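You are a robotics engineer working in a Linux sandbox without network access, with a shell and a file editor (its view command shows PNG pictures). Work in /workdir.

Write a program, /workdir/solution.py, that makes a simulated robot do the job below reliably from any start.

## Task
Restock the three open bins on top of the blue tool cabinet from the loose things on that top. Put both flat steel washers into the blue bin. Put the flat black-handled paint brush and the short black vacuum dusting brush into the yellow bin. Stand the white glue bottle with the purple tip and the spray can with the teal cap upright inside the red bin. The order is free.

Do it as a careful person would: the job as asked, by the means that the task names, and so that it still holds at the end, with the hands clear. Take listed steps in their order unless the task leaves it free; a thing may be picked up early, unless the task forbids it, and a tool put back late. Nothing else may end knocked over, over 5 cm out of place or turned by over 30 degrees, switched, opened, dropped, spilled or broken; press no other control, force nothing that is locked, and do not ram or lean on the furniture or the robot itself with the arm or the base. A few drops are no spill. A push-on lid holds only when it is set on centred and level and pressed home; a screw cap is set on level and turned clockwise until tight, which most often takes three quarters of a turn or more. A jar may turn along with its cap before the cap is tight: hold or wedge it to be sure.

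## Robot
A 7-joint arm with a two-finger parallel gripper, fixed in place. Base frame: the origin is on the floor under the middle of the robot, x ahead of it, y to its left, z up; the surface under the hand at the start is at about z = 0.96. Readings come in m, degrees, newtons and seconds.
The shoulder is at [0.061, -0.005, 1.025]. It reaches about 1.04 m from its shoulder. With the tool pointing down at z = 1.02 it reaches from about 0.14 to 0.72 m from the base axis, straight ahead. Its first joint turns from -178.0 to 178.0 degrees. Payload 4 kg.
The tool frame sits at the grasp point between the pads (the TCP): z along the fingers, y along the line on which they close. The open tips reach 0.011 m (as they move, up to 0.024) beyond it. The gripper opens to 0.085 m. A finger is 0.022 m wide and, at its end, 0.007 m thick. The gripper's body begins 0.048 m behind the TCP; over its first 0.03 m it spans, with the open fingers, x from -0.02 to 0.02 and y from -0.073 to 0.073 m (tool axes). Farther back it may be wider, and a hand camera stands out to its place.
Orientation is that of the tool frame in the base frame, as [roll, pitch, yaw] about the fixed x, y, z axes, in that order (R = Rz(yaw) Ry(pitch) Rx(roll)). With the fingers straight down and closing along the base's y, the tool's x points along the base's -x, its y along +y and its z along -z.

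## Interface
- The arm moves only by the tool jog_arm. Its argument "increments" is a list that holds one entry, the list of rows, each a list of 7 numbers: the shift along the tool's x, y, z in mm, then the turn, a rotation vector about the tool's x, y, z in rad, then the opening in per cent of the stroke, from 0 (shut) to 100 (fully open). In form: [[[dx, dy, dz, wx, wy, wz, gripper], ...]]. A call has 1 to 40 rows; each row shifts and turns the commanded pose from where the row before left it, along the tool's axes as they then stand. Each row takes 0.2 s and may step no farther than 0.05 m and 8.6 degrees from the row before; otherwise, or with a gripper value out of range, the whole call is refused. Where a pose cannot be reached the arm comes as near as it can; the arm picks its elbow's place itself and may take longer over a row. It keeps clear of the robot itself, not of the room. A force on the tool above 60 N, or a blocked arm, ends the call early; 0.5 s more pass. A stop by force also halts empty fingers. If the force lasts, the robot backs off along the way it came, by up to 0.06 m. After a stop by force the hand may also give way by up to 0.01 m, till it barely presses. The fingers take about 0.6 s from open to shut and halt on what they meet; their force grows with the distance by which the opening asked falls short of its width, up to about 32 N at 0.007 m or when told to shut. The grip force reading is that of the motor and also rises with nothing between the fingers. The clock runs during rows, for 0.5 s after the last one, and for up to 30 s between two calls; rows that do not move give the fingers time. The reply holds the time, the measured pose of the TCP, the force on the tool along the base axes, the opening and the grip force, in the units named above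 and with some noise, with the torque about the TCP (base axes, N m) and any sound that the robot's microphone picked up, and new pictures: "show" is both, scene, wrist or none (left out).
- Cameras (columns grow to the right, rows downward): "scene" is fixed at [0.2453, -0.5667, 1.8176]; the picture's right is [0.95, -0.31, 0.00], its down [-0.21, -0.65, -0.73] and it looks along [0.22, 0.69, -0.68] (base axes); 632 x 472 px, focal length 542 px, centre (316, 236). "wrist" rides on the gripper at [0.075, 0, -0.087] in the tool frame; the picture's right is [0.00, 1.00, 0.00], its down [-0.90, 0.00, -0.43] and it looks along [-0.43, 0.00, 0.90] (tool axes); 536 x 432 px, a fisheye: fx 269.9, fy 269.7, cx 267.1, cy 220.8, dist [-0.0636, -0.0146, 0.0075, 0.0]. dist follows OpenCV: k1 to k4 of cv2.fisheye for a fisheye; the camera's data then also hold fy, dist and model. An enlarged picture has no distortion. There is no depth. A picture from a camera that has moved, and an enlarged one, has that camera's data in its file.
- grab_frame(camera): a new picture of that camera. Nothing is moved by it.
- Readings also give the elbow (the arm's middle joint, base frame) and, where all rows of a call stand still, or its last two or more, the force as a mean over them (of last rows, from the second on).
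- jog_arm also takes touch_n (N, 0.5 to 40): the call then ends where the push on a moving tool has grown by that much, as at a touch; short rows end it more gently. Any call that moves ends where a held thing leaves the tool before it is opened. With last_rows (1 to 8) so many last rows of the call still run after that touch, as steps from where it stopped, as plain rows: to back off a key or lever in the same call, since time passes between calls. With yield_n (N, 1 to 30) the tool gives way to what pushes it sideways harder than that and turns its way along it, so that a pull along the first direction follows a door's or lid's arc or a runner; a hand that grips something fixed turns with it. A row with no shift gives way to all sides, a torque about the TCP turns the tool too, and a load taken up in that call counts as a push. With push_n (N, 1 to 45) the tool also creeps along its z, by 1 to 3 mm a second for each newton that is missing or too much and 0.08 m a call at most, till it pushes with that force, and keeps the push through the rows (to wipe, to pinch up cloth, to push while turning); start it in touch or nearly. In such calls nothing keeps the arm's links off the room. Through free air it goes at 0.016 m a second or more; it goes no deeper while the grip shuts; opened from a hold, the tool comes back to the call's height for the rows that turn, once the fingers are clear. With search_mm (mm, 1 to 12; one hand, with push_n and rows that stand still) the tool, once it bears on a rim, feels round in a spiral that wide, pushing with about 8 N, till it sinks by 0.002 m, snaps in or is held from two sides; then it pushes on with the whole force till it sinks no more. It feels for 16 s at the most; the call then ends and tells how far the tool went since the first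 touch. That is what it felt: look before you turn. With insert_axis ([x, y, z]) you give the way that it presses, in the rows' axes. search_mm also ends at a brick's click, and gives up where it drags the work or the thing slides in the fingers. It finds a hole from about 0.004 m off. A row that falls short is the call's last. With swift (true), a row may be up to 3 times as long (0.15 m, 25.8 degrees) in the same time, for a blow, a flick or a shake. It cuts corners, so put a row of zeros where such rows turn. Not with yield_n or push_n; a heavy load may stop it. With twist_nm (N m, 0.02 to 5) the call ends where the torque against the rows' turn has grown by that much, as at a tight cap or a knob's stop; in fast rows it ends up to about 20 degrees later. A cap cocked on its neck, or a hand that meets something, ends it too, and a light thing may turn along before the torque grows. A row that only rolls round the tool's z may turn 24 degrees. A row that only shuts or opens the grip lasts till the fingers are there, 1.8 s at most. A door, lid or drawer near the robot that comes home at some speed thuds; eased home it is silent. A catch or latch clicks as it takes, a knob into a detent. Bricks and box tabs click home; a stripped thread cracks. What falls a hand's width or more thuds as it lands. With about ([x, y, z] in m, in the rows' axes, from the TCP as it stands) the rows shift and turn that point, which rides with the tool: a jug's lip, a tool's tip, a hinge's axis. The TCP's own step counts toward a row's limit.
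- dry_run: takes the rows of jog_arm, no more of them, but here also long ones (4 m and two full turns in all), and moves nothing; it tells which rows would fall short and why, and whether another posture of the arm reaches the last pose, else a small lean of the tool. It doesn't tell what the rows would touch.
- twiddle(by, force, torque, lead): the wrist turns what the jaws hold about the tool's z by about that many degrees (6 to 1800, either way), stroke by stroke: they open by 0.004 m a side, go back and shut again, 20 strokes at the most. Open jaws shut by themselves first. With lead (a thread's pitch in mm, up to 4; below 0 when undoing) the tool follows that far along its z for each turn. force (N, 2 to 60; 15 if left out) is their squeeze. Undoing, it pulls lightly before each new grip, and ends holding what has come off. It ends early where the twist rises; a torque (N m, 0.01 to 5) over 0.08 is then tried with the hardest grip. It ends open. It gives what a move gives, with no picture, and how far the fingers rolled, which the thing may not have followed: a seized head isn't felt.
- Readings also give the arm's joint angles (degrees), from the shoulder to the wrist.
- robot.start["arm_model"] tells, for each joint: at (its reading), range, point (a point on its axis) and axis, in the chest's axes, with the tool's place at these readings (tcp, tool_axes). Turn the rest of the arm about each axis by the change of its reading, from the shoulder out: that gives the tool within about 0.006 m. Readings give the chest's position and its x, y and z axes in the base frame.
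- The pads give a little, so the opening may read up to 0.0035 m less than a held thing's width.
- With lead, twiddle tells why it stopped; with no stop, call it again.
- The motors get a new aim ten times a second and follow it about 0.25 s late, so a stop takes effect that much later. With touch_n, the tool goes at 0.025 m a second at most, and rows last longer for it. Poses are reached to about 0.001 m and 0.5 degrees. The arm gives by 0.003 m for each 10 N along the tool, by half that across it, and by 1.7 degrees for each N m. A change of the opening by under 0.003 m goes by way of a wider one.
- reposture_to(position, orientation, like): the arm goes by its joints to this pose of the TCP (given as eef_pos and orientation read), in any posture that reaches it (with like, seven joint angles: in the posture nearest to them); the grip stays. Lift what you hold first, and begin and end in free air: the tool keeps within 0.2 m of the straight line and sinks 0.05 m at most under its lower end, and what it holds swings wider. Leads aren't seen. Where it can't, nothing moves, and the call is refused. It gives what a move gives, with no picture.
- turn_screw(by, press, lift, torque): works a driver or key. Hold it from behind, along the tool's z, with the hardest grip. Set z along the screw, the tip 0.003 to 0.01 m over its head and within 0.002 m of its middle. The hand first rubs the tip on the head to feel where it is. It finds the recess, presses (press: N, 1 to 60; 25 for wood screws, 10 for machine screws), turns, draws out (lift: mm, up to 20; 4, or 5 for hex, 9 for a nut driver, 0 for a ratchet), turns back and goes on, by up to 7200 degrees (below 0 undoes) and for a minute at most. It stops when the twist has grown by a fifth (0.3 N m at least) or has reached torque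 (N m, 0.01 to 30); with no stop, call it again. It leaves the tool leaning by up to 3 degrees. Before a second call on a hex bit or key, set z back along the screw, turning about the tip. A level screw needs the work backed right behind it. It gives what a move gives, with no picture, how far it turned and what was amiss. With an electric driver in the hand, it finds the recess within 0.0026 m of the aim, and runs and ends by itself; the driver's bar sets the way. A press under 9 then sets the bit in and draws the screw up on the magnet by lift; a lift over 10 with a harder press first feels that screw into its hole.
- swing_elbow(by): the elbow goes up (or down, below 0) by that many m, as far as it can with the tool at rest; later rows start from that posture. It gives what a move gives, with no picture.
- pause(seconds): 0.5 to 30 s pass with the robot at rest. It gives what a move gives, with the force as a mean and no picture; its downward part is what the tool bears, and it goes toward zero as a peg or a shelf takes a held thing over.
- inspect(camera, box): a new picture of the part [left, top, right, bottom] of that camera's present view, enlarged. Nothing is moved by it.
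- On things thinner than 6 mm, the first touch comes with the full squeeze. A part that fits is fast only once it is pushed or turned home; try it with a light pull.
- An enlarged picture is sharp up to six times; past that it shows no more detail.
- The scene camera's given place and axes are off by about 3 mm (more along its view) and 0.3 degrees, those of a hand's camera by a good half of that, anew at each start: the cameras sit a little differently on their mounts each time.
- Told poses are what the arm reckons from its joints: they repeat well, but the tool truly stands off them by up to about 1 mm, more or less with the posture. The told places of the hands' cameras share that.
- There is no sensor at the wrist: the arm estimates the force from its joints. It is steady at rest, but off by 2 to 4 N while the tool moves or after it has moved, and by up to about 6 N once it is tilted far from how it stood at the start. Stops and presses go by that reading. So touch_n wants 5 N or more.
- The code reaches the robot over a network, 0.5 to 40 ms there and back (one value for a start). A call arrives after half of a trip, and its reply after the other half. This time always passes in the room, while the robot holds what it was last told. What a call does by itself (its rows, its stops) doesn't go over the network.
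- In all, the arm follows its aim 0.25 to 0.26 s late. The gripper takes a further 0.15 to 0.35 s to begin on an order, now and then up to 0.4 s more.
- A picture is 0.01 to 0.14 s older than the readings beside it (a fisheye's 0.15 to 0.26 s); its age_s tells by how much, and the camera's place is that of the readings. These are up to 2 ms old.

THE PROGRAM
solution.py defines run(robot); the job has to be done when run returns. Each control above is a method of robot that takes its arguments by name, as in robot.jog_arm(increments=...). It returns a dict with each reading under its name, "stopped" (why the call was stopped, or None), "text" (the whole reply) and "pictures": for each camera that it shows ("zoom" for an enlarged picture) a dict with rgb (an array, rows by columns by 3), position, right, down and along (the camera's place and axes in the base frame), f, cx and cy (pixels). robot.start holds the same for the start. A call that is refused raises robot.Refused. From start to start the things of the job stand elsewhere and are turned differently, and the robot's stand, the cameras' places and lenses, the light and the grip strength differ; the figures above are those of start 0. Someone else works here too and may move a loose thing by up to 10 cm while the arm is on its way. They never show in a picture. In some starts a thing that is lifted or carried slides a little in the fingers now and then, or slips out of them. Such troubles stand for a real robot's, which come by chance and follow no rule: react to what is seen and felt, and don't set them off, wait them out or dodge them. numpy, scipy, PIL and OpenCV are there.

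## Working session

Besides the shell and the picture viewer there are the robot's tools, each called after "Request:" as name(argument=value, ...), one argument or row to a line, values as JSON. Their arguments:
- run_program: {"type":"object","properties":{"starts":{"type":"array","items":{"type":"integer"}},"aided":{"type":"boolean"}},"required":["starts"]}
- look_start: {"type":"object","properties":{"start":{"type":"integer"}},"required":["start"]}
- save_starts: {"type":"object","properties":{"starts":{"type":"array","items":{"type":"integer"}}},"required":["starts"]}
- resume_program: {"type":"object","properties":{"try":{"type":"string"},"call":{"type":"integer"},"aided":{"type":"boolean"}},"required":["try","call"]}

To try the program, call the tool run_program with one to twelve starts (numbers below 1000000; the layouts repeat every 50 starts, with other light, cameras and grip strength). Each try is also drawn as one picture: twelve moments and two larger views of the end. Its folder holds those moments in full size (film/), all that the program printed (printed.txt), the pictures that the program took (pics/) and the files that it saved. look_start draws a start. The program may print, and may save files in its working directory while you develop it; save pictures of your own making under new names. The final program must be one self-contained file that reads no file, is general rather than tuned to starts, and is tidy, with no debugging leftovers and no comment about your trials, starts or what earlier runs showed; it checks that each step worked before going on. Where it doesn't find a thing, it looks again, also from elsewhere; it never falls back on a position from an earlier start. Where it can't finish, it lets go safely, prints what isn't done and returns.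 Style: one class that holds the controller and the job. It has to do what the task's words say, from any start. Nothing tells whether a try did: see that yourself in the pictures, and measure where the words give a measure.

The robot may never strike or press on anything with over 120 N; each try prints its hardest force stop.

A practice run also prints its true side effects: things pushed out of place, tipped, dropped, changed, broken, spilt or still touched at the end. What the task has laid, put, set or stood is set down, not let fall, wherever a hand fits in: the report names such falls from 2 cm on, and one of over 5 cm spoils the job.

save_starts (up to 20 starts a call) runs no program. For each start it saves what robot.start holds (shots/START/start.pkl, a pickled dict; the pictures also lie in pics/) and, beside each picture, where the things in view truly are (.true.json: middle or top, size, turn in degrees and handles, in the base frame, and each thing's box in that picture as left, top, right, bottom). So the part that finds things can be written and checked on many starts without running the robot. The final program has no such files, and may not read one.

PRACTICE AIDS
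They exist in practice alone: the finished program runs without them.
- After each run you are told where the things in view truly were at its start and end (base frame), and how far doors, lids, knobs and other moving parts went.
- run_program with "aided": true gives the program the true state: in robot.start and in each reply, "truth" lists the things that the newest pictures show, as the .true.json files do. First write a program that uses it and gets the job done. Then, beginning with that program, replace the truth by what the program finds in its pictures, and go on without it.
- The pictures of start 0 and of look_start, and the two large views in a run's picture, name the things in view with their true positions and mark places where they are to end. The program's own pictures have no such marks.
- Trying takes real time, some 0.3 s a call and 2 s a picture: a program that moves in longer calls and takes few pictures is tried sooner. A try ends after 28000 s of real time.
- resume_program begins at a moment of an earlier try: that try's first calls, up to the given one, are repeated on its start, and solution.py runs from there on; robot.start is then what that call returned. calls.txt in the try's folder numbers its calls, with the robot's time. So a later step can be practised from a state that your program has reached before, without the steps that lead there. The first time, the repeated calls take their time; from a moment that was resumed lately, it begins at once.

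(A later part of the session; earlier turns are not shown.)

```bash
cd /workdir && ls && wc -l src/* dev/*.py && cat src/a_head.py
```

```text
dev
pics
runs
shots
solution.py
src
start0
   340 src/a_head.py
   251 src/b_see.py
    45 src/c_look.py
   172 src/d_plan.py
    57 src/e_move.py
    77 src/f_job.py
    48 dev/base.py
   942 dev/core.py
    26 dev/lib.py
    11 dev/ls.py
     7 dev/ls2.py
     7 dev/m.py
    16 dev/mklay.py
    18 dev/mont.py
    12 dev/o2.py
     9 dev/o3.py
    28 dev/ortho.py
    15 dev/t1.py
    18 dev/t2.py
    22 dev/tplan.py
  2121 total
"""Restock the three bins on the tool cabinet from the loose things on its top.

Lengths are in metres, angles in radians, and poses are 4 x 4 matrices in the base frame.
Most helpers work on whole batches of poses, so that plans and fits can be found by sampling.
"""
from types import SimpleNamespace

import cv2
import numpy as np
from scipy import fft
from scipy.ndimage import map_coordinates
from scipy.spatial.transform import Rotation

TOP = 0.96                    # height of the mat on the cabinet
BIN_FLOOR = 0.004             # heights above the mat
BIN_HEIGHT = 0.125
BIN_ROOM = (0.110, 0.068)     # half length and half width of a bin's floor
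MAT = (0.223, 0.334)          # half depth and half width of the mat
STROKE = 0.085
FAR = 0.09                    # nothing farther off than this matters for clearance
HOVER = 0.06                  # the last look at a thing is taken this far before the grip
NEAR = 0.025                  # the last stretch of setting down goes straight down
CAMERA = np.array([0.075, 0, -0.087])
DOWN = np.diag([1.0, -1.0, -1.0, 1.0])

# A shape is a list of solids: middle x, y, z, half sizes x, y, z, and a radius added in x and y.
# A bin's x runs from its low front to its back. The cabinet has its rim, the wall and the shelf.
SHAPES = {
    "cabinet": [(-0.227, 0, 0, 0.004, 0.342, 0.012, 0), (0.227, 0, 0, 0.004, 0.342, 0.012, 0),
                (0, -0.338, 0, 0.231, 0.004, 0.012, 0), (0, 0.338, 0, 0.231, 0.004, 0.012, 0),
                (0.44, 0, 0.5, 0.2, 1.0, 0.6, 0), (0, 0.565, 0.5, 0.3, 0.2, 0.6, 0)],
    "bin": [(0, -0.073, 0.0625, 0.1175, 0.002, 0.0625, 0),
            (0, 0.073, 0.0625, 0.1175, 0.002, 0.0625, 0),
            (0.112, 0, 0.0625, 0.006, 0.075, 0.0625, 0),
            (-0.114, 0, 0.035, 0.0035, 0.075, 0.035, 0),
            (-0.114, -0.069, 0.0625, 0.0035, 0.006, 0.0625, 0),
            (-0.114, 0.069, 0.0625, 0.0035, 0.006, 0.0625, 0)],
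    "spray can": [(0, 0, 0.088, 0, 0, 0.088, 0.033)],
    "glue bottle": [(0, 0, 0.054, 0, 0, 0.054, 0.033), (0, 0, 0.115, 0, 0, 0.007, 0.024),
                    (0, 0, 0.136, 0, 0, 0.014, 0.0145), (0, 0, 0.162, 0, 0, 0.013, 0.006)],
    "paint brush": [(-0.035, 0, 0.006, 0.045, 0, 0.006, 0.0095),
                    (0.058, 0, 0.006, 0.038, 0.021, 0.006, 0)],
    "dusting brush": [(0, 0, -0.015, 0, 0, 0.041, 0.0145), (0.0155, 0, 0.039, 0, 0, 0.019, 0.023)],
    "washer": [(0, 0, 0.0013, 0, 0, 0.0013, 0.012)],
}

# For each kind of thing, in the order of work: its bin, how many there are, its width where it is
# gripped, the openings with which the fingers come and go, the pitch and the roll of the tool that
# it bears, and how far back from its middle it may be gripped.
JOB = {kind: SimpleNamespace(**dict(zip("bin count width come go pitch roll span".split(), values)))
       for kind, *values in (
           ("spray can", "red", 1, 0.066, 0.085, 0.082, 1.0, 0, 0),
           ("glue bottle", "red", 1, 0.0285, 0.060, 0.052, 1.0, 0, 0),
           ("paint brush", "yellow", 1, 0.016, 0.040, 0.025, 0.7, 0, -0.075),
           ("dusting brush", "yellow", 1, 0.029, 0.052, 0.038, 1.0, 0.4, -0.04),
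           ("washer", "blue", 2, 0.024, 0.038, 0.030, 0.2, 0, 0))}
BINS = ("red", "blue", "yellow")
TALL = {"spray can": 0.033, "glue bottle": 0.021}     # height of the axis when it lies

# The choices in setting down, lowest and highest: x and y in the bin, the tool's yaw, its added lean
# in x and y, the gap left below, and the shift in x and y and the outward lean above the bin.
PLACING = np.array([(-0.09, -0.05, -2.6, -0.6, -0.6, 0, -0.12, -0.08, 0),
                    (0.09, 0.05, 2.6, 0.6, 0.6, 0.016, 0.04, 0.08, 0.5)])

# Colours as ranges of OpenCV's hue, saturation and value.
COLOURS = {
    "red": [((0, 105, 28), (9, 255, 255)), ((162, 105, 28), (180, 255, 255))],
    "yellow": [((17, 115, 70), (34, 255, 255))],
    "blue": [((101, 80, 35), (122, 255, 255))],
    "teal": [((76, 80, 45), (98, 255, 255))],
    "purple": [((125, 65, 55), (152, 255, 255))],
    "white": [((0, 0, 105), (180, 70, 255))],
    "label": [((0, 0, 85), (180, 80, 255)), ((76, 60, 45), (98, 255, 255))],
}


def shift(x=0.0, y=0.0, z=0.0):
    step = np.stack(np.broadcast_arrays(x, y, z), -1)
    pose = np.tile(np.eye(4), step.shape[:-1] + (1, 1))
    pose[..., :3, 3] = step
    return pose


def turn(x=0.0, y=0.0, z=0.0):
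    vector = np.stack(np.broadcast_arrays(x, y, z), -1)
    pose = np.tile(np.eye(4), vector.shape[:-1] + (1, 1))
    matrix = Rotation.from_rotvec(vector.reshape(-1, 3)).as_matrix()
    pose[..., :3, :3] = matrix.reshape(vector.shape[:-1] + (3, 3))
    return pose


def lean(x, y):
    """The turn that swings what points down toward the level direction (x, y), by its length."""
    return turn(y, -x)


def ground(x, y, heading, height=0.0):
    return shift(x, y, TOP + height) @ turn(z=heading)


def heading_of(pose):
    return np.arctan2(pose[..., 1, 0], pose[..., 0, 0])


def wrap(angle):
    return (angle + np.pi) % (2 * np.pi) - np.pi


def tool_pose(reading):
    pose = shift(*reading["eef_pos"])
    pose[:3, :3] = Rotation.from_euler("xyz", reading["orientation"], degrees=True).as_matrix()
    return pose


def to_pose(vector):
    x, y, z, lean_x, lean_y, yaw = np.moveaxis(vector, -1, 0)
    return shift(x, y, z) @ lean(lean_x, lean_y) @ turn(z=yaw) @ DOWN


def to_vector(pose):
    """A tool pose as its place, its lean in x and y, and its yaw, which is least facing outward."""
    (x, y, z), finger = np.moveaxis(pose[..., :3, 3], -1, 0), np.moveaxis(pose[..., :3, 2], -1, 0)
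    leaning = finger[:2] / np.sinc(np.arccos(np.clip(-finger[2], -1, 1)) / np.pi)
    azimuth = np.arctan2(y, x)
    return np.stack([x, y, z, *leaning, azimuth + wrap(heading_of(lean(*-leaning) @ pose) - azimuth)], -1)


def between(start, end, count):
    """Poses on the straight ways from each start to its end."""
    start, end = to_vector(start), to_vector(end)
    end[..., 5] = start[..., 5] + wrap(end[..., 5] - start[..., 5])
    return to_pose(np.linspace(start, end, count, axis=-2))


def apply(pose, points):
    return points @ np.swapaxes(pose[..., :3, :3], -1, -2) + pose[..., None, :3, 3]


def over(value, limit, scale):
    """A penalty that is nil up to the limit and one at a scale beyond it."""
    return (np.maximum(value - limit, 0) / scale) ** 2


def ring(radius, z, count=16):
    angle = np.arange(count) * 2 * np.pi / count
    return np.column_stack([radius * np.cos(angle), radius * np.sin(angle), np.full(count, z)])


def along(corners, step):
    """Evenly spaced points on a line through the corners."""
    corners = np.array(corners, float)
    way = np.r_[0, np.cumsum(np.linalg.norm(np.diff(corners, axis=0), axis=1))]
    at = np.linspace(0, way[-1], max(2, round(way[-1] / step) + 1))
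    return np.column_stack([np.interp(at, way, column) for column in corners.T])


def skin(solids):
    """Points spread over the sides of a shape."""
    points = []
    for x, y, z, half_x, half_y, half_z, radius in solids:
        circle = apply(turn(z=np.pi / 16), ring(1, 0))
        edge = np.sign(circle) * (half_x, half_y, 0) + radius * circle
        edge = along([*edge, edge[0]], 0.016)[:-1]
        for level in np.linspace(-half_z, half_z, 2 + int(half_z / 0.02)):
            points.append(edge + (x, y, z + level))
    return np.vstack(points)


def body(kind, base, rest=np.eye(4), solids=None):
    """A thing: its level frame on what it rests on, and how its shape lies in that frame."""
    return SimpleNamespace(kind=kind, base=base, rest=rest, solids=solids or SHAPES[kind])


def distance(points, bodies):
    """Signed distance from each point to the nearest of the bodies, up to FAR."""
    flat = np.ascontiguousarray(points.reshape(-1, 3).T, np.float32)
    nearest = np.full(flat.shape[1], FAR, np.float32)
    for thing in bodies:
        solids = np.array(thing.solids, np.float32)
        inverse = np.linalg.inv(thing.base @ thing.rest).astype(np.float32)
        local = inverse[:3, :3] @ flat + inverse[:3, 3:]
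        extent = solids[:, 3:6] + solids[:, 6:] + 0.07
        low, high = (solids[:, :3] - extent).min(0), (solids[:, :3] + extent).max(0)
        near = np.flatnonzero(((local > low[:, None]) & (local < high[:, None])).all(0))
        local, best = local[:, near], nearest[near]
        for solid in solids:
            x, y, z = np.abs(local - solid[:3, None]) - solid[3:6, None]
            best = np.minimum(best, corner_distance(corner_distance(x, y) - solid[6], z))
        nearest[near] = best
    return nearest.reshape(points.shape[:-1])


def corner_distance(a, b):
    return np.sqrt(np.maximum(a, 0) ** 2 + np.maximum(b, 0) ** 2) + np.minimum(np.maximum(a, b), 0)


def tip_reach(width):
    """How far the fingertips stand beyond the TCP: they swing on links as they open."""
    return np.sqrt(0.0572 ** 2 - (width / 2 - 0.0059) ** 2) - 0.033


def tip_corners(width):
    return np.array([(x, side * (width / 2 + y), tip_reach(width))
                     for x in (-0.011, 0.011) for y in (0, 0.007) for side in (-1, 1)])


def hand_balls(width):
    """The fingers, the gripper, its cameras and the wrist as balls (x, y, z, radius), tool frame."""
    inner, tip = 500 * width, 1000 * tip_reach(width)
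    knuckle = (np.interp(width, (0, 0.03, 0.06, STROKE), (56, 60.5, 62.5, 62)), -63 - 295 * width)
    side = [(x, inner + 3.5, tip - 4, 4.5) for x in (-7, 0, 7)]
    side += [(x, inner + 6.5, tip - z, 7) for x in (-4, 4) for z in (12, 23, 34)]
    side += [(x, y, z, 7) for x in (-7.5, 7.5) for y, z in along([(inner + 24, tip - 50), knuckle], 12)]
    side += [(x, y, z, 7) for x in (-13, 13) for y, z in along([(inner + 7, tip - 45), (13, -78)], 19)]
    side += [(0, 12, -63, 16), (0, 27, -83, 17), (-47, 10, -91, 9), (-47, 10, -112, 10),
             (-39, 10, -91, 9), (84, 7, -90, 8), (91, 7, -103, 8), (71, 7, -96, 8), (78, 7, -109, 8),
             (64, 34, -152, 14), (64, 12, -152, 14), (44, 34, -152, 14)]
    middle = [(*point, 8) for point in ring(30, -110, 14)]
    middle += [(58, 0, -112, 7), (45, 0, -118, 7), (0, 0, -310, 50)]
    middle += [(0, 0, z, 39) for z in (-138, -160, -190, -220, -250, -280)]
    side = np.array(side)
    return np.vstack([side, side * (1, -1, 1, 1), middle]) / 1000


def project(view, points):
    """Columns and rows of points in a view's picture."""
    ray = points - view["position"]
    x, y, z = ray @ view["right"], ray @ view["down"], ray @ view["along"]
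    if view.get("model") == "fisheye":
        radius = np.hypot(x, y) + 1e-9
        angle = np.minimum(np.arctan2(radius, z), 1.5)
        scale = angle * np.polyval([*view["dist"][::-1], 1], angle ** 2) / radius
    else:
        scale = 1 / np.maximum(z, 0.01)
    return (view["cx"] - 0.5 + view["f"] * scale * x,
            view["cy"] - 0.5 + view.get("fy", view["f"]) * scale * y)


def sample(view, image, points, outside=0.0):
    column, row = project(view, points)
    return map_coordinates(image, [row, column], order=1, cval=outside, output=np.float32)


def colour_mask(view, colour):
    return np.any([cv2.inRange(view["hsv"], low, high) for low, high in COLOURS[colour]], axis=0)


def grow(mask, pixels):
    kernel = cv2.getStructuringElement(cv2.MORPH_ELLIPSE, (2 * pixels + 1,) * 2)
    return cv2.dilate(mask.astype(np.uint8), kernel) > 0


def silhouette(view, bodies):
    """The pixels of a view that the hulls of these bodies cover."""
    mask = np.zeros(view["rgb"].shape[:2], np.uint8)
    for thing in bodies:
        pixels = np.column_stack(project(view, apply(thing.base @ thing.rest, skin(thing.solids))))
        cv2.fillConvexPoly(mask, cv2.convexHull(pixels.round().astype(np.int32)), 1)
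    return mask > 0


def coloured_parts(kind):
    """The convex parts of a bin (named by its colour) or of a tall thing, by their colour.

    The first colour is the one whose outline shows sharply.
    """
    if kind == "spray can":
        cap = [ring(0.033, z, 30) for z in (0.131, 0.15, 0.17)] + [ring(0.029, 0.1755, 30)]
        return {"teal": [np.vstack(cap)], "label": [ring(0.031, z, 12) for z in (0.008, 0.05, 0.09)]}
    if kind == "glue bottle":
        collar = [ring(0.0143, z, 20) for z in (0.134, 0.141, 0.149)]
        nozzle = [ring(0.007, 0.153, 8), ring(0.005, 0.164, 8), ring(0.003, 0.175, 8)]
        return {"purple": [np.vstack(collar), np.vstack(nozzle)],
                "white": [ring(0.017, 0.092), ring(0.014, 0.108)]}
    high = np.array([(-0.1165, 0.075, 0.125), (0.1165, 0.075, 0.125), (-0.116, 0.073, 0.069)])
    low = np.array([(-0.113, 0.071, 0.001), (0.113, 0.071, 0.001)])
    mirror = np.array((1, -1, 1))
    side = np.array([high[0], high[1], low[1], low[0]])
    walls = [side, side * mirror, [high[1], high[1] * mirror, low[1] * mirror, low[1]],
             [high[2], high[2] * mirror, low[0] * mirror, low[0]], [*low, *low[::-1] * mirror]]
    return {kind: [np.vstack([along([wall[i - 1], wall[i]], 0.012) for i in range(4)])
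                   for wall in walls]}


def contour(eye, parts):
    """Which points of the convex parts lie on their common outline, as seen from the eye."""
    sight = np.vstack(parts).mean(0) - eye
    across = np.linalg.svd(sight[None])[2][1:]
    canvas, drawn = np.zeros((1000, 1000), np.uint8), []
    for part in parts:
        ray = part - eye
        flat = ray @ across.T * (sight @ sight / np.maximum(ray @ sight, 1e-4))[:, None]
        drawn.append(np.int32(np.clip(1500 * flat + 500, 2, 997)))
        cv2.fillConvexPoly(canvas, cv2.convexHull(drawn[-1]), 1)
    column, row = np.vstack(drawn).T
    return grow(canvas == 0, 1)[row, column]


def lying(height, roll=0.0):
    """The rest of a shape whose z runs along the ground frame's x at this height."""
    return shift(z=height) @ turn(x=roll) @ turn(y=np.pi / 2)


def outlines(kind):
    """For each way that a flat thing can lie: its rest, and its outline as seen from above.

    An outline is a list of (line, shade). The thing is on the left of each line, and the shade
    tells whether it is brighter or darker than the mat there, and how much that line counts.
    """
    circle = ring(1, 0, 24)[[*range(24), 0], :2]
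    if kind == "washer":
        return [(np.eye(4), [(0.012 * circle, 1), (0.0065 * circle[::-1], 1.5)])]
    if kind == "paint brush":
        side = np.array([(0.03, 0.02), (0.021, 0.011), (0.008, 0.0065), (-0.01, 0.0065),
                         (-0.06, 0.0095), (-0.083, 0.007), (-0.089, 0.001)])
        head = np.array([(0.033, 0.021), (0.033, -0.021), (0.093, -0.021), (0.093, 0.021)])
        return [(np.eye(4), [([*side, *side[::-1] * (1, -1)], -0.7), ([*head, head[0]], 1)])]
    tube = [(0.016, 0.015), (-0.056, 0.015), (-0.056, -0.015), (0.016, -0.015)]
    arc = circle[[*range(16, 24), *range(9)]] * (0.021, 0.027)
    return [(lying(0.018, roll), [(tube, -1), (arc + (0.039, 0.0155 * np.sin(roll)), -0.6)])
            for roll in (-1.9, 1.9, np.pi)]


def stencil(outline, on_mat):
    """An outline as weighted points, x + iy: on its edge with their normals, and inside it."""
    edge, normals, fill, tones = [], [], [], []
    grid = np.mgrid[-0.09:0.1:0.004, -0.046:0.05:0.004].reshape(2, -1).T
    for line, shade in outline:
        weight = shade if on_mat else abs(shade)
        inside = [x + 1j * y for x, y in grid
                  if cv2.pointPolygonTest(np.float32(line), (x, y), True) > 0.001]
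        line = along(line, 0.002) @ (1, 1j)
        edge += [*(line[1:] + line[:-1]) / 2]
        normals += [*1j * np.diff(line) * weight]
        fill += inside
        tones += [weight * np.sign((line[:-1].conj() @ line[1:]).imag)] * len(inside)
    return SimpleNamespace(edge=np.array(edge), normals=normals / np.abs(normals).sum(),
                           fill=np.array(fill), tones=tones / np.abs(tones).sum())
```

```bash
cd /workdir && cat src/b_see.py src/c_look.py
```

```text
class Restocker:
    """Finds the things, plans grips and ways that keep clear, and does and checks the job."""

    def __init__(self, robot):
        self.robot = robot
        self.reading = robot.start
        self.opening = STROKE
        self.random = np.random.default_rng(0)
        model = robot.start["arm_model"]
        joints = np.array(model["point"])
        self.shoulder = robot.start["chest position"] + np.r_[joints[0, :2], joints[1, 2]]
        self.links = np.linalg.norm(np.diff([*joints[[1, 3, 5]], model["tcp"]], axis=0), axis=1)
        self.cabinet = None
        self.bins = {}
        self.contents = {colour: [] for colour in BINS}     # what lay in the bins beforehand
        self.loose = []
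        self.stowed = []
        self.held = None

    def minimise(self, cost, low, high, first=600, rounds=10, batch=150, seeds=()):
        """Search a box of parameters for the least cost, in ever finer steps round the best."""
        low, high = np.array(low, float), np.array(high, float)
        share = self.random.beta(1.5, 1.5, (first, len(low)))
        tried = np.vstack([*seeds, low + share * (high - low)])
        costs = cost(tried)
        for spread, keep in zip(np.geomspace(0.12, 0.003, rounds), np.geomspace(20, 3, rounds)):
            best = np.argsort(costs)[:round(keep)]
            steps = self.random.normal(0, spread, (batch, len(low))) * (high - low)
            steps *= self.random.random(steps.shape) < max(0.35, 2.5 / len(low))
            fresh = np.clip(tried[self.random.choice(best, batch)] + steps, low, high)
            tried, costs = np.vstack([tried[best], fresh]), np.r_[costs[best], cost(fresh)]
        return tried[costs.argmin()], costs.min()

    # ---------------------------------------------------------------- seeing

    def view(self, picture, on_hand):
        """A picture with its colours and the pixels that the hand or the lens's rim hides."""
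        view = dict(picture, on_hand=on_hand)
        view["hsv"] = cv2.cvtColor(cv2.GaussianBlur(view["rgb"], (0, 0), 0.7), cv2.COLOR_RGB2HSV)
        hidden = np.zeros(view["rgb"].shape[:2], np.uint8)
        if view.get("model") == "fisheye":
            hidden[:] = 1
            cv2.circle(hidden, (round(view["cx"]), round(view["cy"])), round(0.97 * view["f"]), 0, -1)
        balls = hand_balls(self.reading["gripper_width"])
        for middle, radius in zip(apply(self.pose, balls[:, :3]), balls[:, 3] + 0.003):
            ray = middle - view["position"]
            if ray @ view["along"] > 0.03:
                across = np.linalg.svd(ray[None])[2][1:]
                edge = np.column_stack(project(view, middle + ring(radius, 0)[:, :2] @ across))
                cv2.fillConvexPoly(hidden, cv2.convexHull(edge.round().astype(np.int32)), 1)
        view["hidden"] = hidden > 0
        if self.held:
            view["hidden"] |= silhouette(view, [body(self.held.kind, self.pose @ self.held.base,
                                                     self.held.rest)])
        return view

    @staticmethod
    def beyond(view, colour, points):
        """By how many pixels points lie outside a colour (inside: below 0; hidden: not a number)."""
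        if colour not in view:
            mask = colour_mask(view, colour).astype(np.uint8)
            gap = (cv2.distanceTransform(1 - mask, cv2.DIST_L2, 3) + mask - 0.5
                   - cv2.distanceTransform(mask, cv2.DIST_L2, 3))
            view[colour] = np.where(view["hidden"], np.float32(np.nan), gap.clip(-99, 99))
        return sample(view, view[colour], points, np.nan)

    def stray(self, views, kind, poses):
        """The share of a thing at each pose that would lie outside its colours in the views."""
        total, weight = 0, 0
        for colour, parts in coloured_parts(kind).items():
            points = apply(poses, np.vstack(parts)[::3])
            for view in views:
                gap = self.beyond(view, colour, points)
                total += np.nan_to_num(np.sqrt(np.clip(gap - 1, 0, 20) / 20), nan=0.06).sum(-1)
                weight += np.where(np.isnan(gap), 0.1, 1).sum(-1)
        return total / weight

    def fit(self, views, kind, middle, span, rest=np.eye(4), first=600):
        """The ground frame within a span of (x, y, heading) that suits a thing's colours best.

        Also gives the misfit: near 0 where its outline is seen there, 1 where it is not.
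        """
        def stray(tries):
            return self.stray(views, kind, ground(*tries.T) @ rest)

        def misfit(tries):
            poses, total, weight = ground(*tries.T) @ rest, 0, 0
            for view, points in zip(views, edges):
                points = apply(poses, points)
                slack = 0.003 if view["on_hand"] else 0.012
                slack = 1 + slack * view["f"] / np.linalg.norm(points[0, 0] - view["position"])
                gap = np.abs(self.beyond(view, colour, points)) / slack
                trust = 1.0 if view["on_hand"] else 0.5
                total += trust * np.nan_to_num(1 - np.exp(-gap ** 2), nan=0.1).sum(-1)
                weight += trust * np.where(np.isnan(gap), 0.1, 1).sum(-1)
            return total / weight + (0 if kind in BINS else stray(tries))

        colour, parts = next(iter(coloured_parts(kind).items()))
        middle, fine = np.array(middle), np.minimum(span, (0.015, 0.015, 0.1))
        if span[0] > fine[0]:
            middle, _ = self.minimise(stray, middle - span, middle + span, first, 8, 100, [middle])
        for reach in (fine, fine / 3):
            placed = [apply(ground(*middle) @ rest, part) for part in parts]
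            edges = [np.vstack(parts)[contour(view["position"], placed)] for view in views]
            middle, cost = self.minimise(misfit, middle - reach, middle + reach, 80, 5, 30, [middle])
        return ground(*middle), cost

    def find_cabinet(self, views):
        """Fit the blue rim with the dark mat inside it."""
        corners = np.array([(1, 1), (-1, 1), (-1, -1), (1, -1), (1, 1)])
        rim, inside = (along(np.column_stack([corners * np.add(MAT, by), np.full(5, z)]), 0.03)
                       for by, z in ((0.004, 0.012), (-0.02, 0)))
        maps = []
        for view in views:
            off = cv2.distanceTransform(np.uint8(~colour_mask(view, "blue")), cv2.DIST_L2, 3)
            on_top = (view["hsv"][..., 2] < 90) & (view["hsv"][..., 1] < 80)
            on_top |= colour_mask(view, "red") | colour_mask(view, "yellow")
            maps += [(view, np.sqrt(np.minimum(off / 20, 1)), rim),
                     (view, cv2.GaussianBlur(np.float32(~on_top), (0, 0), 3), inside)]

        def cost(tries):
            poses = ground(*tries.T)
            return np.mean([sample(view, image, apply(poses, points), 0.7).mean(-1)
                            for view, image, points in maps], axis=0)

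        best, misfit = self.minimise(cost, (0.4, -0.25, -0.2), (0.85, 0.25, 0.2), 3000, 12, 200)
        return body("cabinet", ground(*best)) if misfit < 0.6 else None

    def find_bin(self, views, colour):
        rough, _ = self.fit(views, colour, (*self.cabinet.base[:2, 3], 0), (0.18, 0.29, np.pi),
                            first=2500)
        fits = [self.fit(views, colour, (*rough[:2, 3], heading_of(rough) + quarter * np.pi / 2),
                         (0.05, 0.05, 0.4), first=100) for quarter in range(4)]
        base, misfit = min(fits, key=lambda fit: fit[1])
        self.note("bin", colour, [round(float(f[1]), 3) for f in fits])
        return body("bin", base) if misfit < 0.5 else None

    def find_tall(self, views, kind):
        """A tall thing anywhere on the cabinet, standing or fallen over."""
        middle = (*self.cabinet.base[:2, 3], 0)
        stands, misfit = self.fit(views, kind, middle, (*MAT, 0), first=2500)
        self.note("tall", kind, misfit)
        if misfit > 0.3:
            rest = lying(TALL[kind])
            lies, other = self.fit(views, kind, middle, (*MAT, np.pi), rest, first=8000)
            self.note("lying", kind, other)
            if other < min(misfit, 0.5):
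                return body(kind, lies, rest)
        return body(kind, stands) if misfit < 0.5 else None

    def surface(self, view, colour, height, window=None):
        """A view redrawn from above, 1 mm to the pixel, on the mat or on a bin's floor.

        Gives the frame of the drawing, the points that its pixels show, and which are in sight.
        """
        owner, half = (self.bins[colour], BIN_ROOM) if colour else (self.cabinet, MAT)
        frame = owner.base @ shift(z=BIN_FLOOR if colour else 0)
        low, high = -np.array(half), np.array(half)
        if window:
            middle = (np.linalg.inv(frame) @ window[0])[:2, 3].clip(low, high)
            low, high = np.maximum(low, middle - window[1]), np.minimum(high, middle + window[1])
        frame = frame @ shift(*low)
        x, y = np.mgrid[0:high[0] - low[0]:0.001, 0:high[1] - low[1]:0.001]
        points = apply(frame, np.stack([x, y, np.full_like(x, height)], -1))
        tall = [thing for thing in self.loose + self.stowed if thing.kind in TALL]
        hidden = sample(view, np.float32(view["hidden"]), points, 1) > 0
        eye = apply(np.linalg.inv(frame), view["position"][None])[0]
        shadow = np.zeros(x.shape, np.uint8)
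        for thing in [*self.bins.values(), *tall]:
            for solids in [[solid] for solid in thing.solids] if thing is owner else [thing.solids]:
                ray = apply(np.linalg.inv(frame) @ thing.base @ thing.rest, skin(solids)) - eye
                cast = eye + ray * ((height - eye[2]) / np.minimum(ray[:, 2:], -0.005))
                cv2.fillConvexPoly(shadow, cv2.convexHull(np.int32(1000 * cast[:, 1::-1])), 1)
        return frame, points, ~grow(hidden | (shadow > 0), 4)

    def find_flat(self, view, kind, colour=None, window=None):
        """The best matches of a flat thing in a view, on the mat or in a bin, each with its score."""
        height = {"washer": 0.002, "paint brush": 0.008, "dusting brush": 0.018}[kind]
        frame, points, seen = self.surface(view, colour, height, window)
        if seen.sum() < 500:
            return []
        pixel = view["f"] * 0.001 / np.linalg.norm(points[seen].mean(0) - view["position"])
        rgb = cv2.GaussianBlur(np.float32(view["rgb"]), (0, 0), max(0.5, 0.5 * pixel))
        shade = -np.log(np.ptp(rgb, axis=2) + 40) if colour else np.log(rgb.mean(2) + 10)
        shade = cv2.GaussianBlur(sample(view, shade, points), (0, 0), 0.8)
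        faint = 0.02 if kind == "dusting brush" and not colour else 0.04
        slope = np.tensordot((1, 1j), np.gradient(shade), 1)
        tone = np.tanh((shade - np.median(shade[seen])) / (12 * faint))
        share = 0 if kind == "washer" else 0.4
        slope *= (1 - share) * seen / np.hypot(np.abs(slope), faint)
        tone *= share * seen
        found = []
        for rest, outline in outlines(kind):
            for place, score in self.matches(slope, tone, stencil(outline, not colour),
                                             1 if kind == "washer" else 72):
                found.append(body(kind, frame @ shift(*place[:2]) @ turn(z=place[2]), rest))
                found[-1].score = score
        return self.distinct(found)

    def matches(self, slope, tone, marks, headings):
        """The few places (x, y, heading) where a stencil suits a drawing's slopes and tones best."""
        def cost(places):
            spin = np.exp(1j * places[:, 2:])
            score = 0
            for image, points, weights in ((slope, marks.edge, marks.normals * spin),
                                           (tone, marks.fill, marks.tones)):
                cells = 1000 * (points * spin + (places[:, :2] @ (1, 1j))[:, None])
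                values = map_coordinates(image, [cells.real, cells.imag], order=1)
                score += (values * weights.conj()).real.sum(-1)
            return -score

        def spectrum(points, weights):
            stamp = np.zeros(size, np.complex64)
            cells = np.round(points / 0.002)
            np.add.at(stamp, (np.int32(cells.real), np.int32(cells.imag)), weights)
            return fft.fft2(stamp).conj()

        rows, columns = len(tone) // 2, len(tone.T) // 2
        size = [fft.next_fast_len(side + 52) for side in (rows, columns)]
        slopes, tones = (fft.fft2(np.complex64(image[:2 * rows, :2 * columns])
                                  .reshape(rows, 2, columns, 2).mean((1, 3)), size)
                         for image in (slope, tone))
        angles = np.arange(headings) * 2 * np.pi / headings
        scores = [fft.ifft2(slopes * spectrum(marks.edge * spin, marks.normals * spin)
                            + tones * spectrum(marks.fill * spin, marks.tones)).real[:rows, :columns]
                  for spin in np.exp(1j * angles)]
        best, which = np.max(scores, axis=0), np.argmax(scores, axis=0)
        span = (0.004, 0.004, 0.08 * (headings > 1))
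        for _ in range(3):
            i, j = np.unravel_index(best.argmax(), best.shape)
            best[max(i - 8, 0):i + 9, max(j - 8, 0):j + 9] = -1
            place = np.array([0.002 * i, 0.002 * j, angles[which[i, j]]])
            place, lowest = self.minimise(cost, place - span, place + span, 80, 6, 30, [place])
            yield place, -lowest

    @staticmethod
    def distinct(matches):
        """The matches from best to worst, without those that repeat a better one."""
        kept = []
        for match in sorted(matches, key=lambda thing: -thing.score):
            if all(np.linalg.norm(match.base[:2, 3] - other.base[:2, 3]) > 0.018 for other in kept):
                kept.append(match)
        return kept

    def note(self, *words):
        pass

    @property
    def pose(self):
        return tool_pose(self.reading)

    def glance(self, camera="wrist"):
        return self.view(self.robot.grab_frame(camera=camera)["pictures"][camera], camera == "wrist")

    def close_up(self, point, radius):
        """An enlarged picture of what is round a point, by the hand's camera."""
        lens = self.robot.start["pictures"]["wrist"]
        point = apply(tool_pose(self.robot.start) @ np.linalg.inv(self.pose), point[None])[0]
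        column, row = project(lens, point)
        half = lens["f"] * np.arctan(radius / np.linalg.norm(point - lens["position"]))
        box = np.clip([column - half, row - half, column + half, row + half],
                      0, lens["rgb"].shape[1::-1] * 2)
        reply = self.robot.inspect(camera="wrist", box=[int(side) for side in box])
        return self.view(reply["pictures"]["zoom"], True)

    def look_from(self, point, height=0.37):
        """Bring the hand's camera straight over a point, leaning the tool out as reach demands."""
        azimuth = np.arctan2(*(point[:2] - self.shoulder[:2])[::-1])
        poses = (ground(*point[:2], azimuth, height) @ turn(y=-np.linspace(0.44, 1.0, 15))
                 @ DOWN @ shift(*-CAMERA))
        self.travel(poses[self.strain(poses).argmin()], STROKE)

    def survey(self, offset):
        """Look over the whole top and into the bins, and note where everything is."""
        wide, close = [], []
        side = np.sign(self.pose[1, 3] - self.cabinet.base[1, 3])
        for y in side * np.array([0.22, 0.11, 0, -0.11, -0.22]):
            point = apply(self.cabinet.base, np.array([[-0.1 + offset, y, 0]]))[0]
            self.look_from(point)
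            wide.append(self.glance())
            close.append(self.close_up(point + (0.03, 0, 0), 0.19))
        wide.append(self.glance("scene"))
        self.find_all(wide, close)

    def find_all(self, wide, close):
        pass

    def look_round(self):
        return False

    def look_again(self, thing):
        return 0

    def look_into(self, colour):
        pass
```

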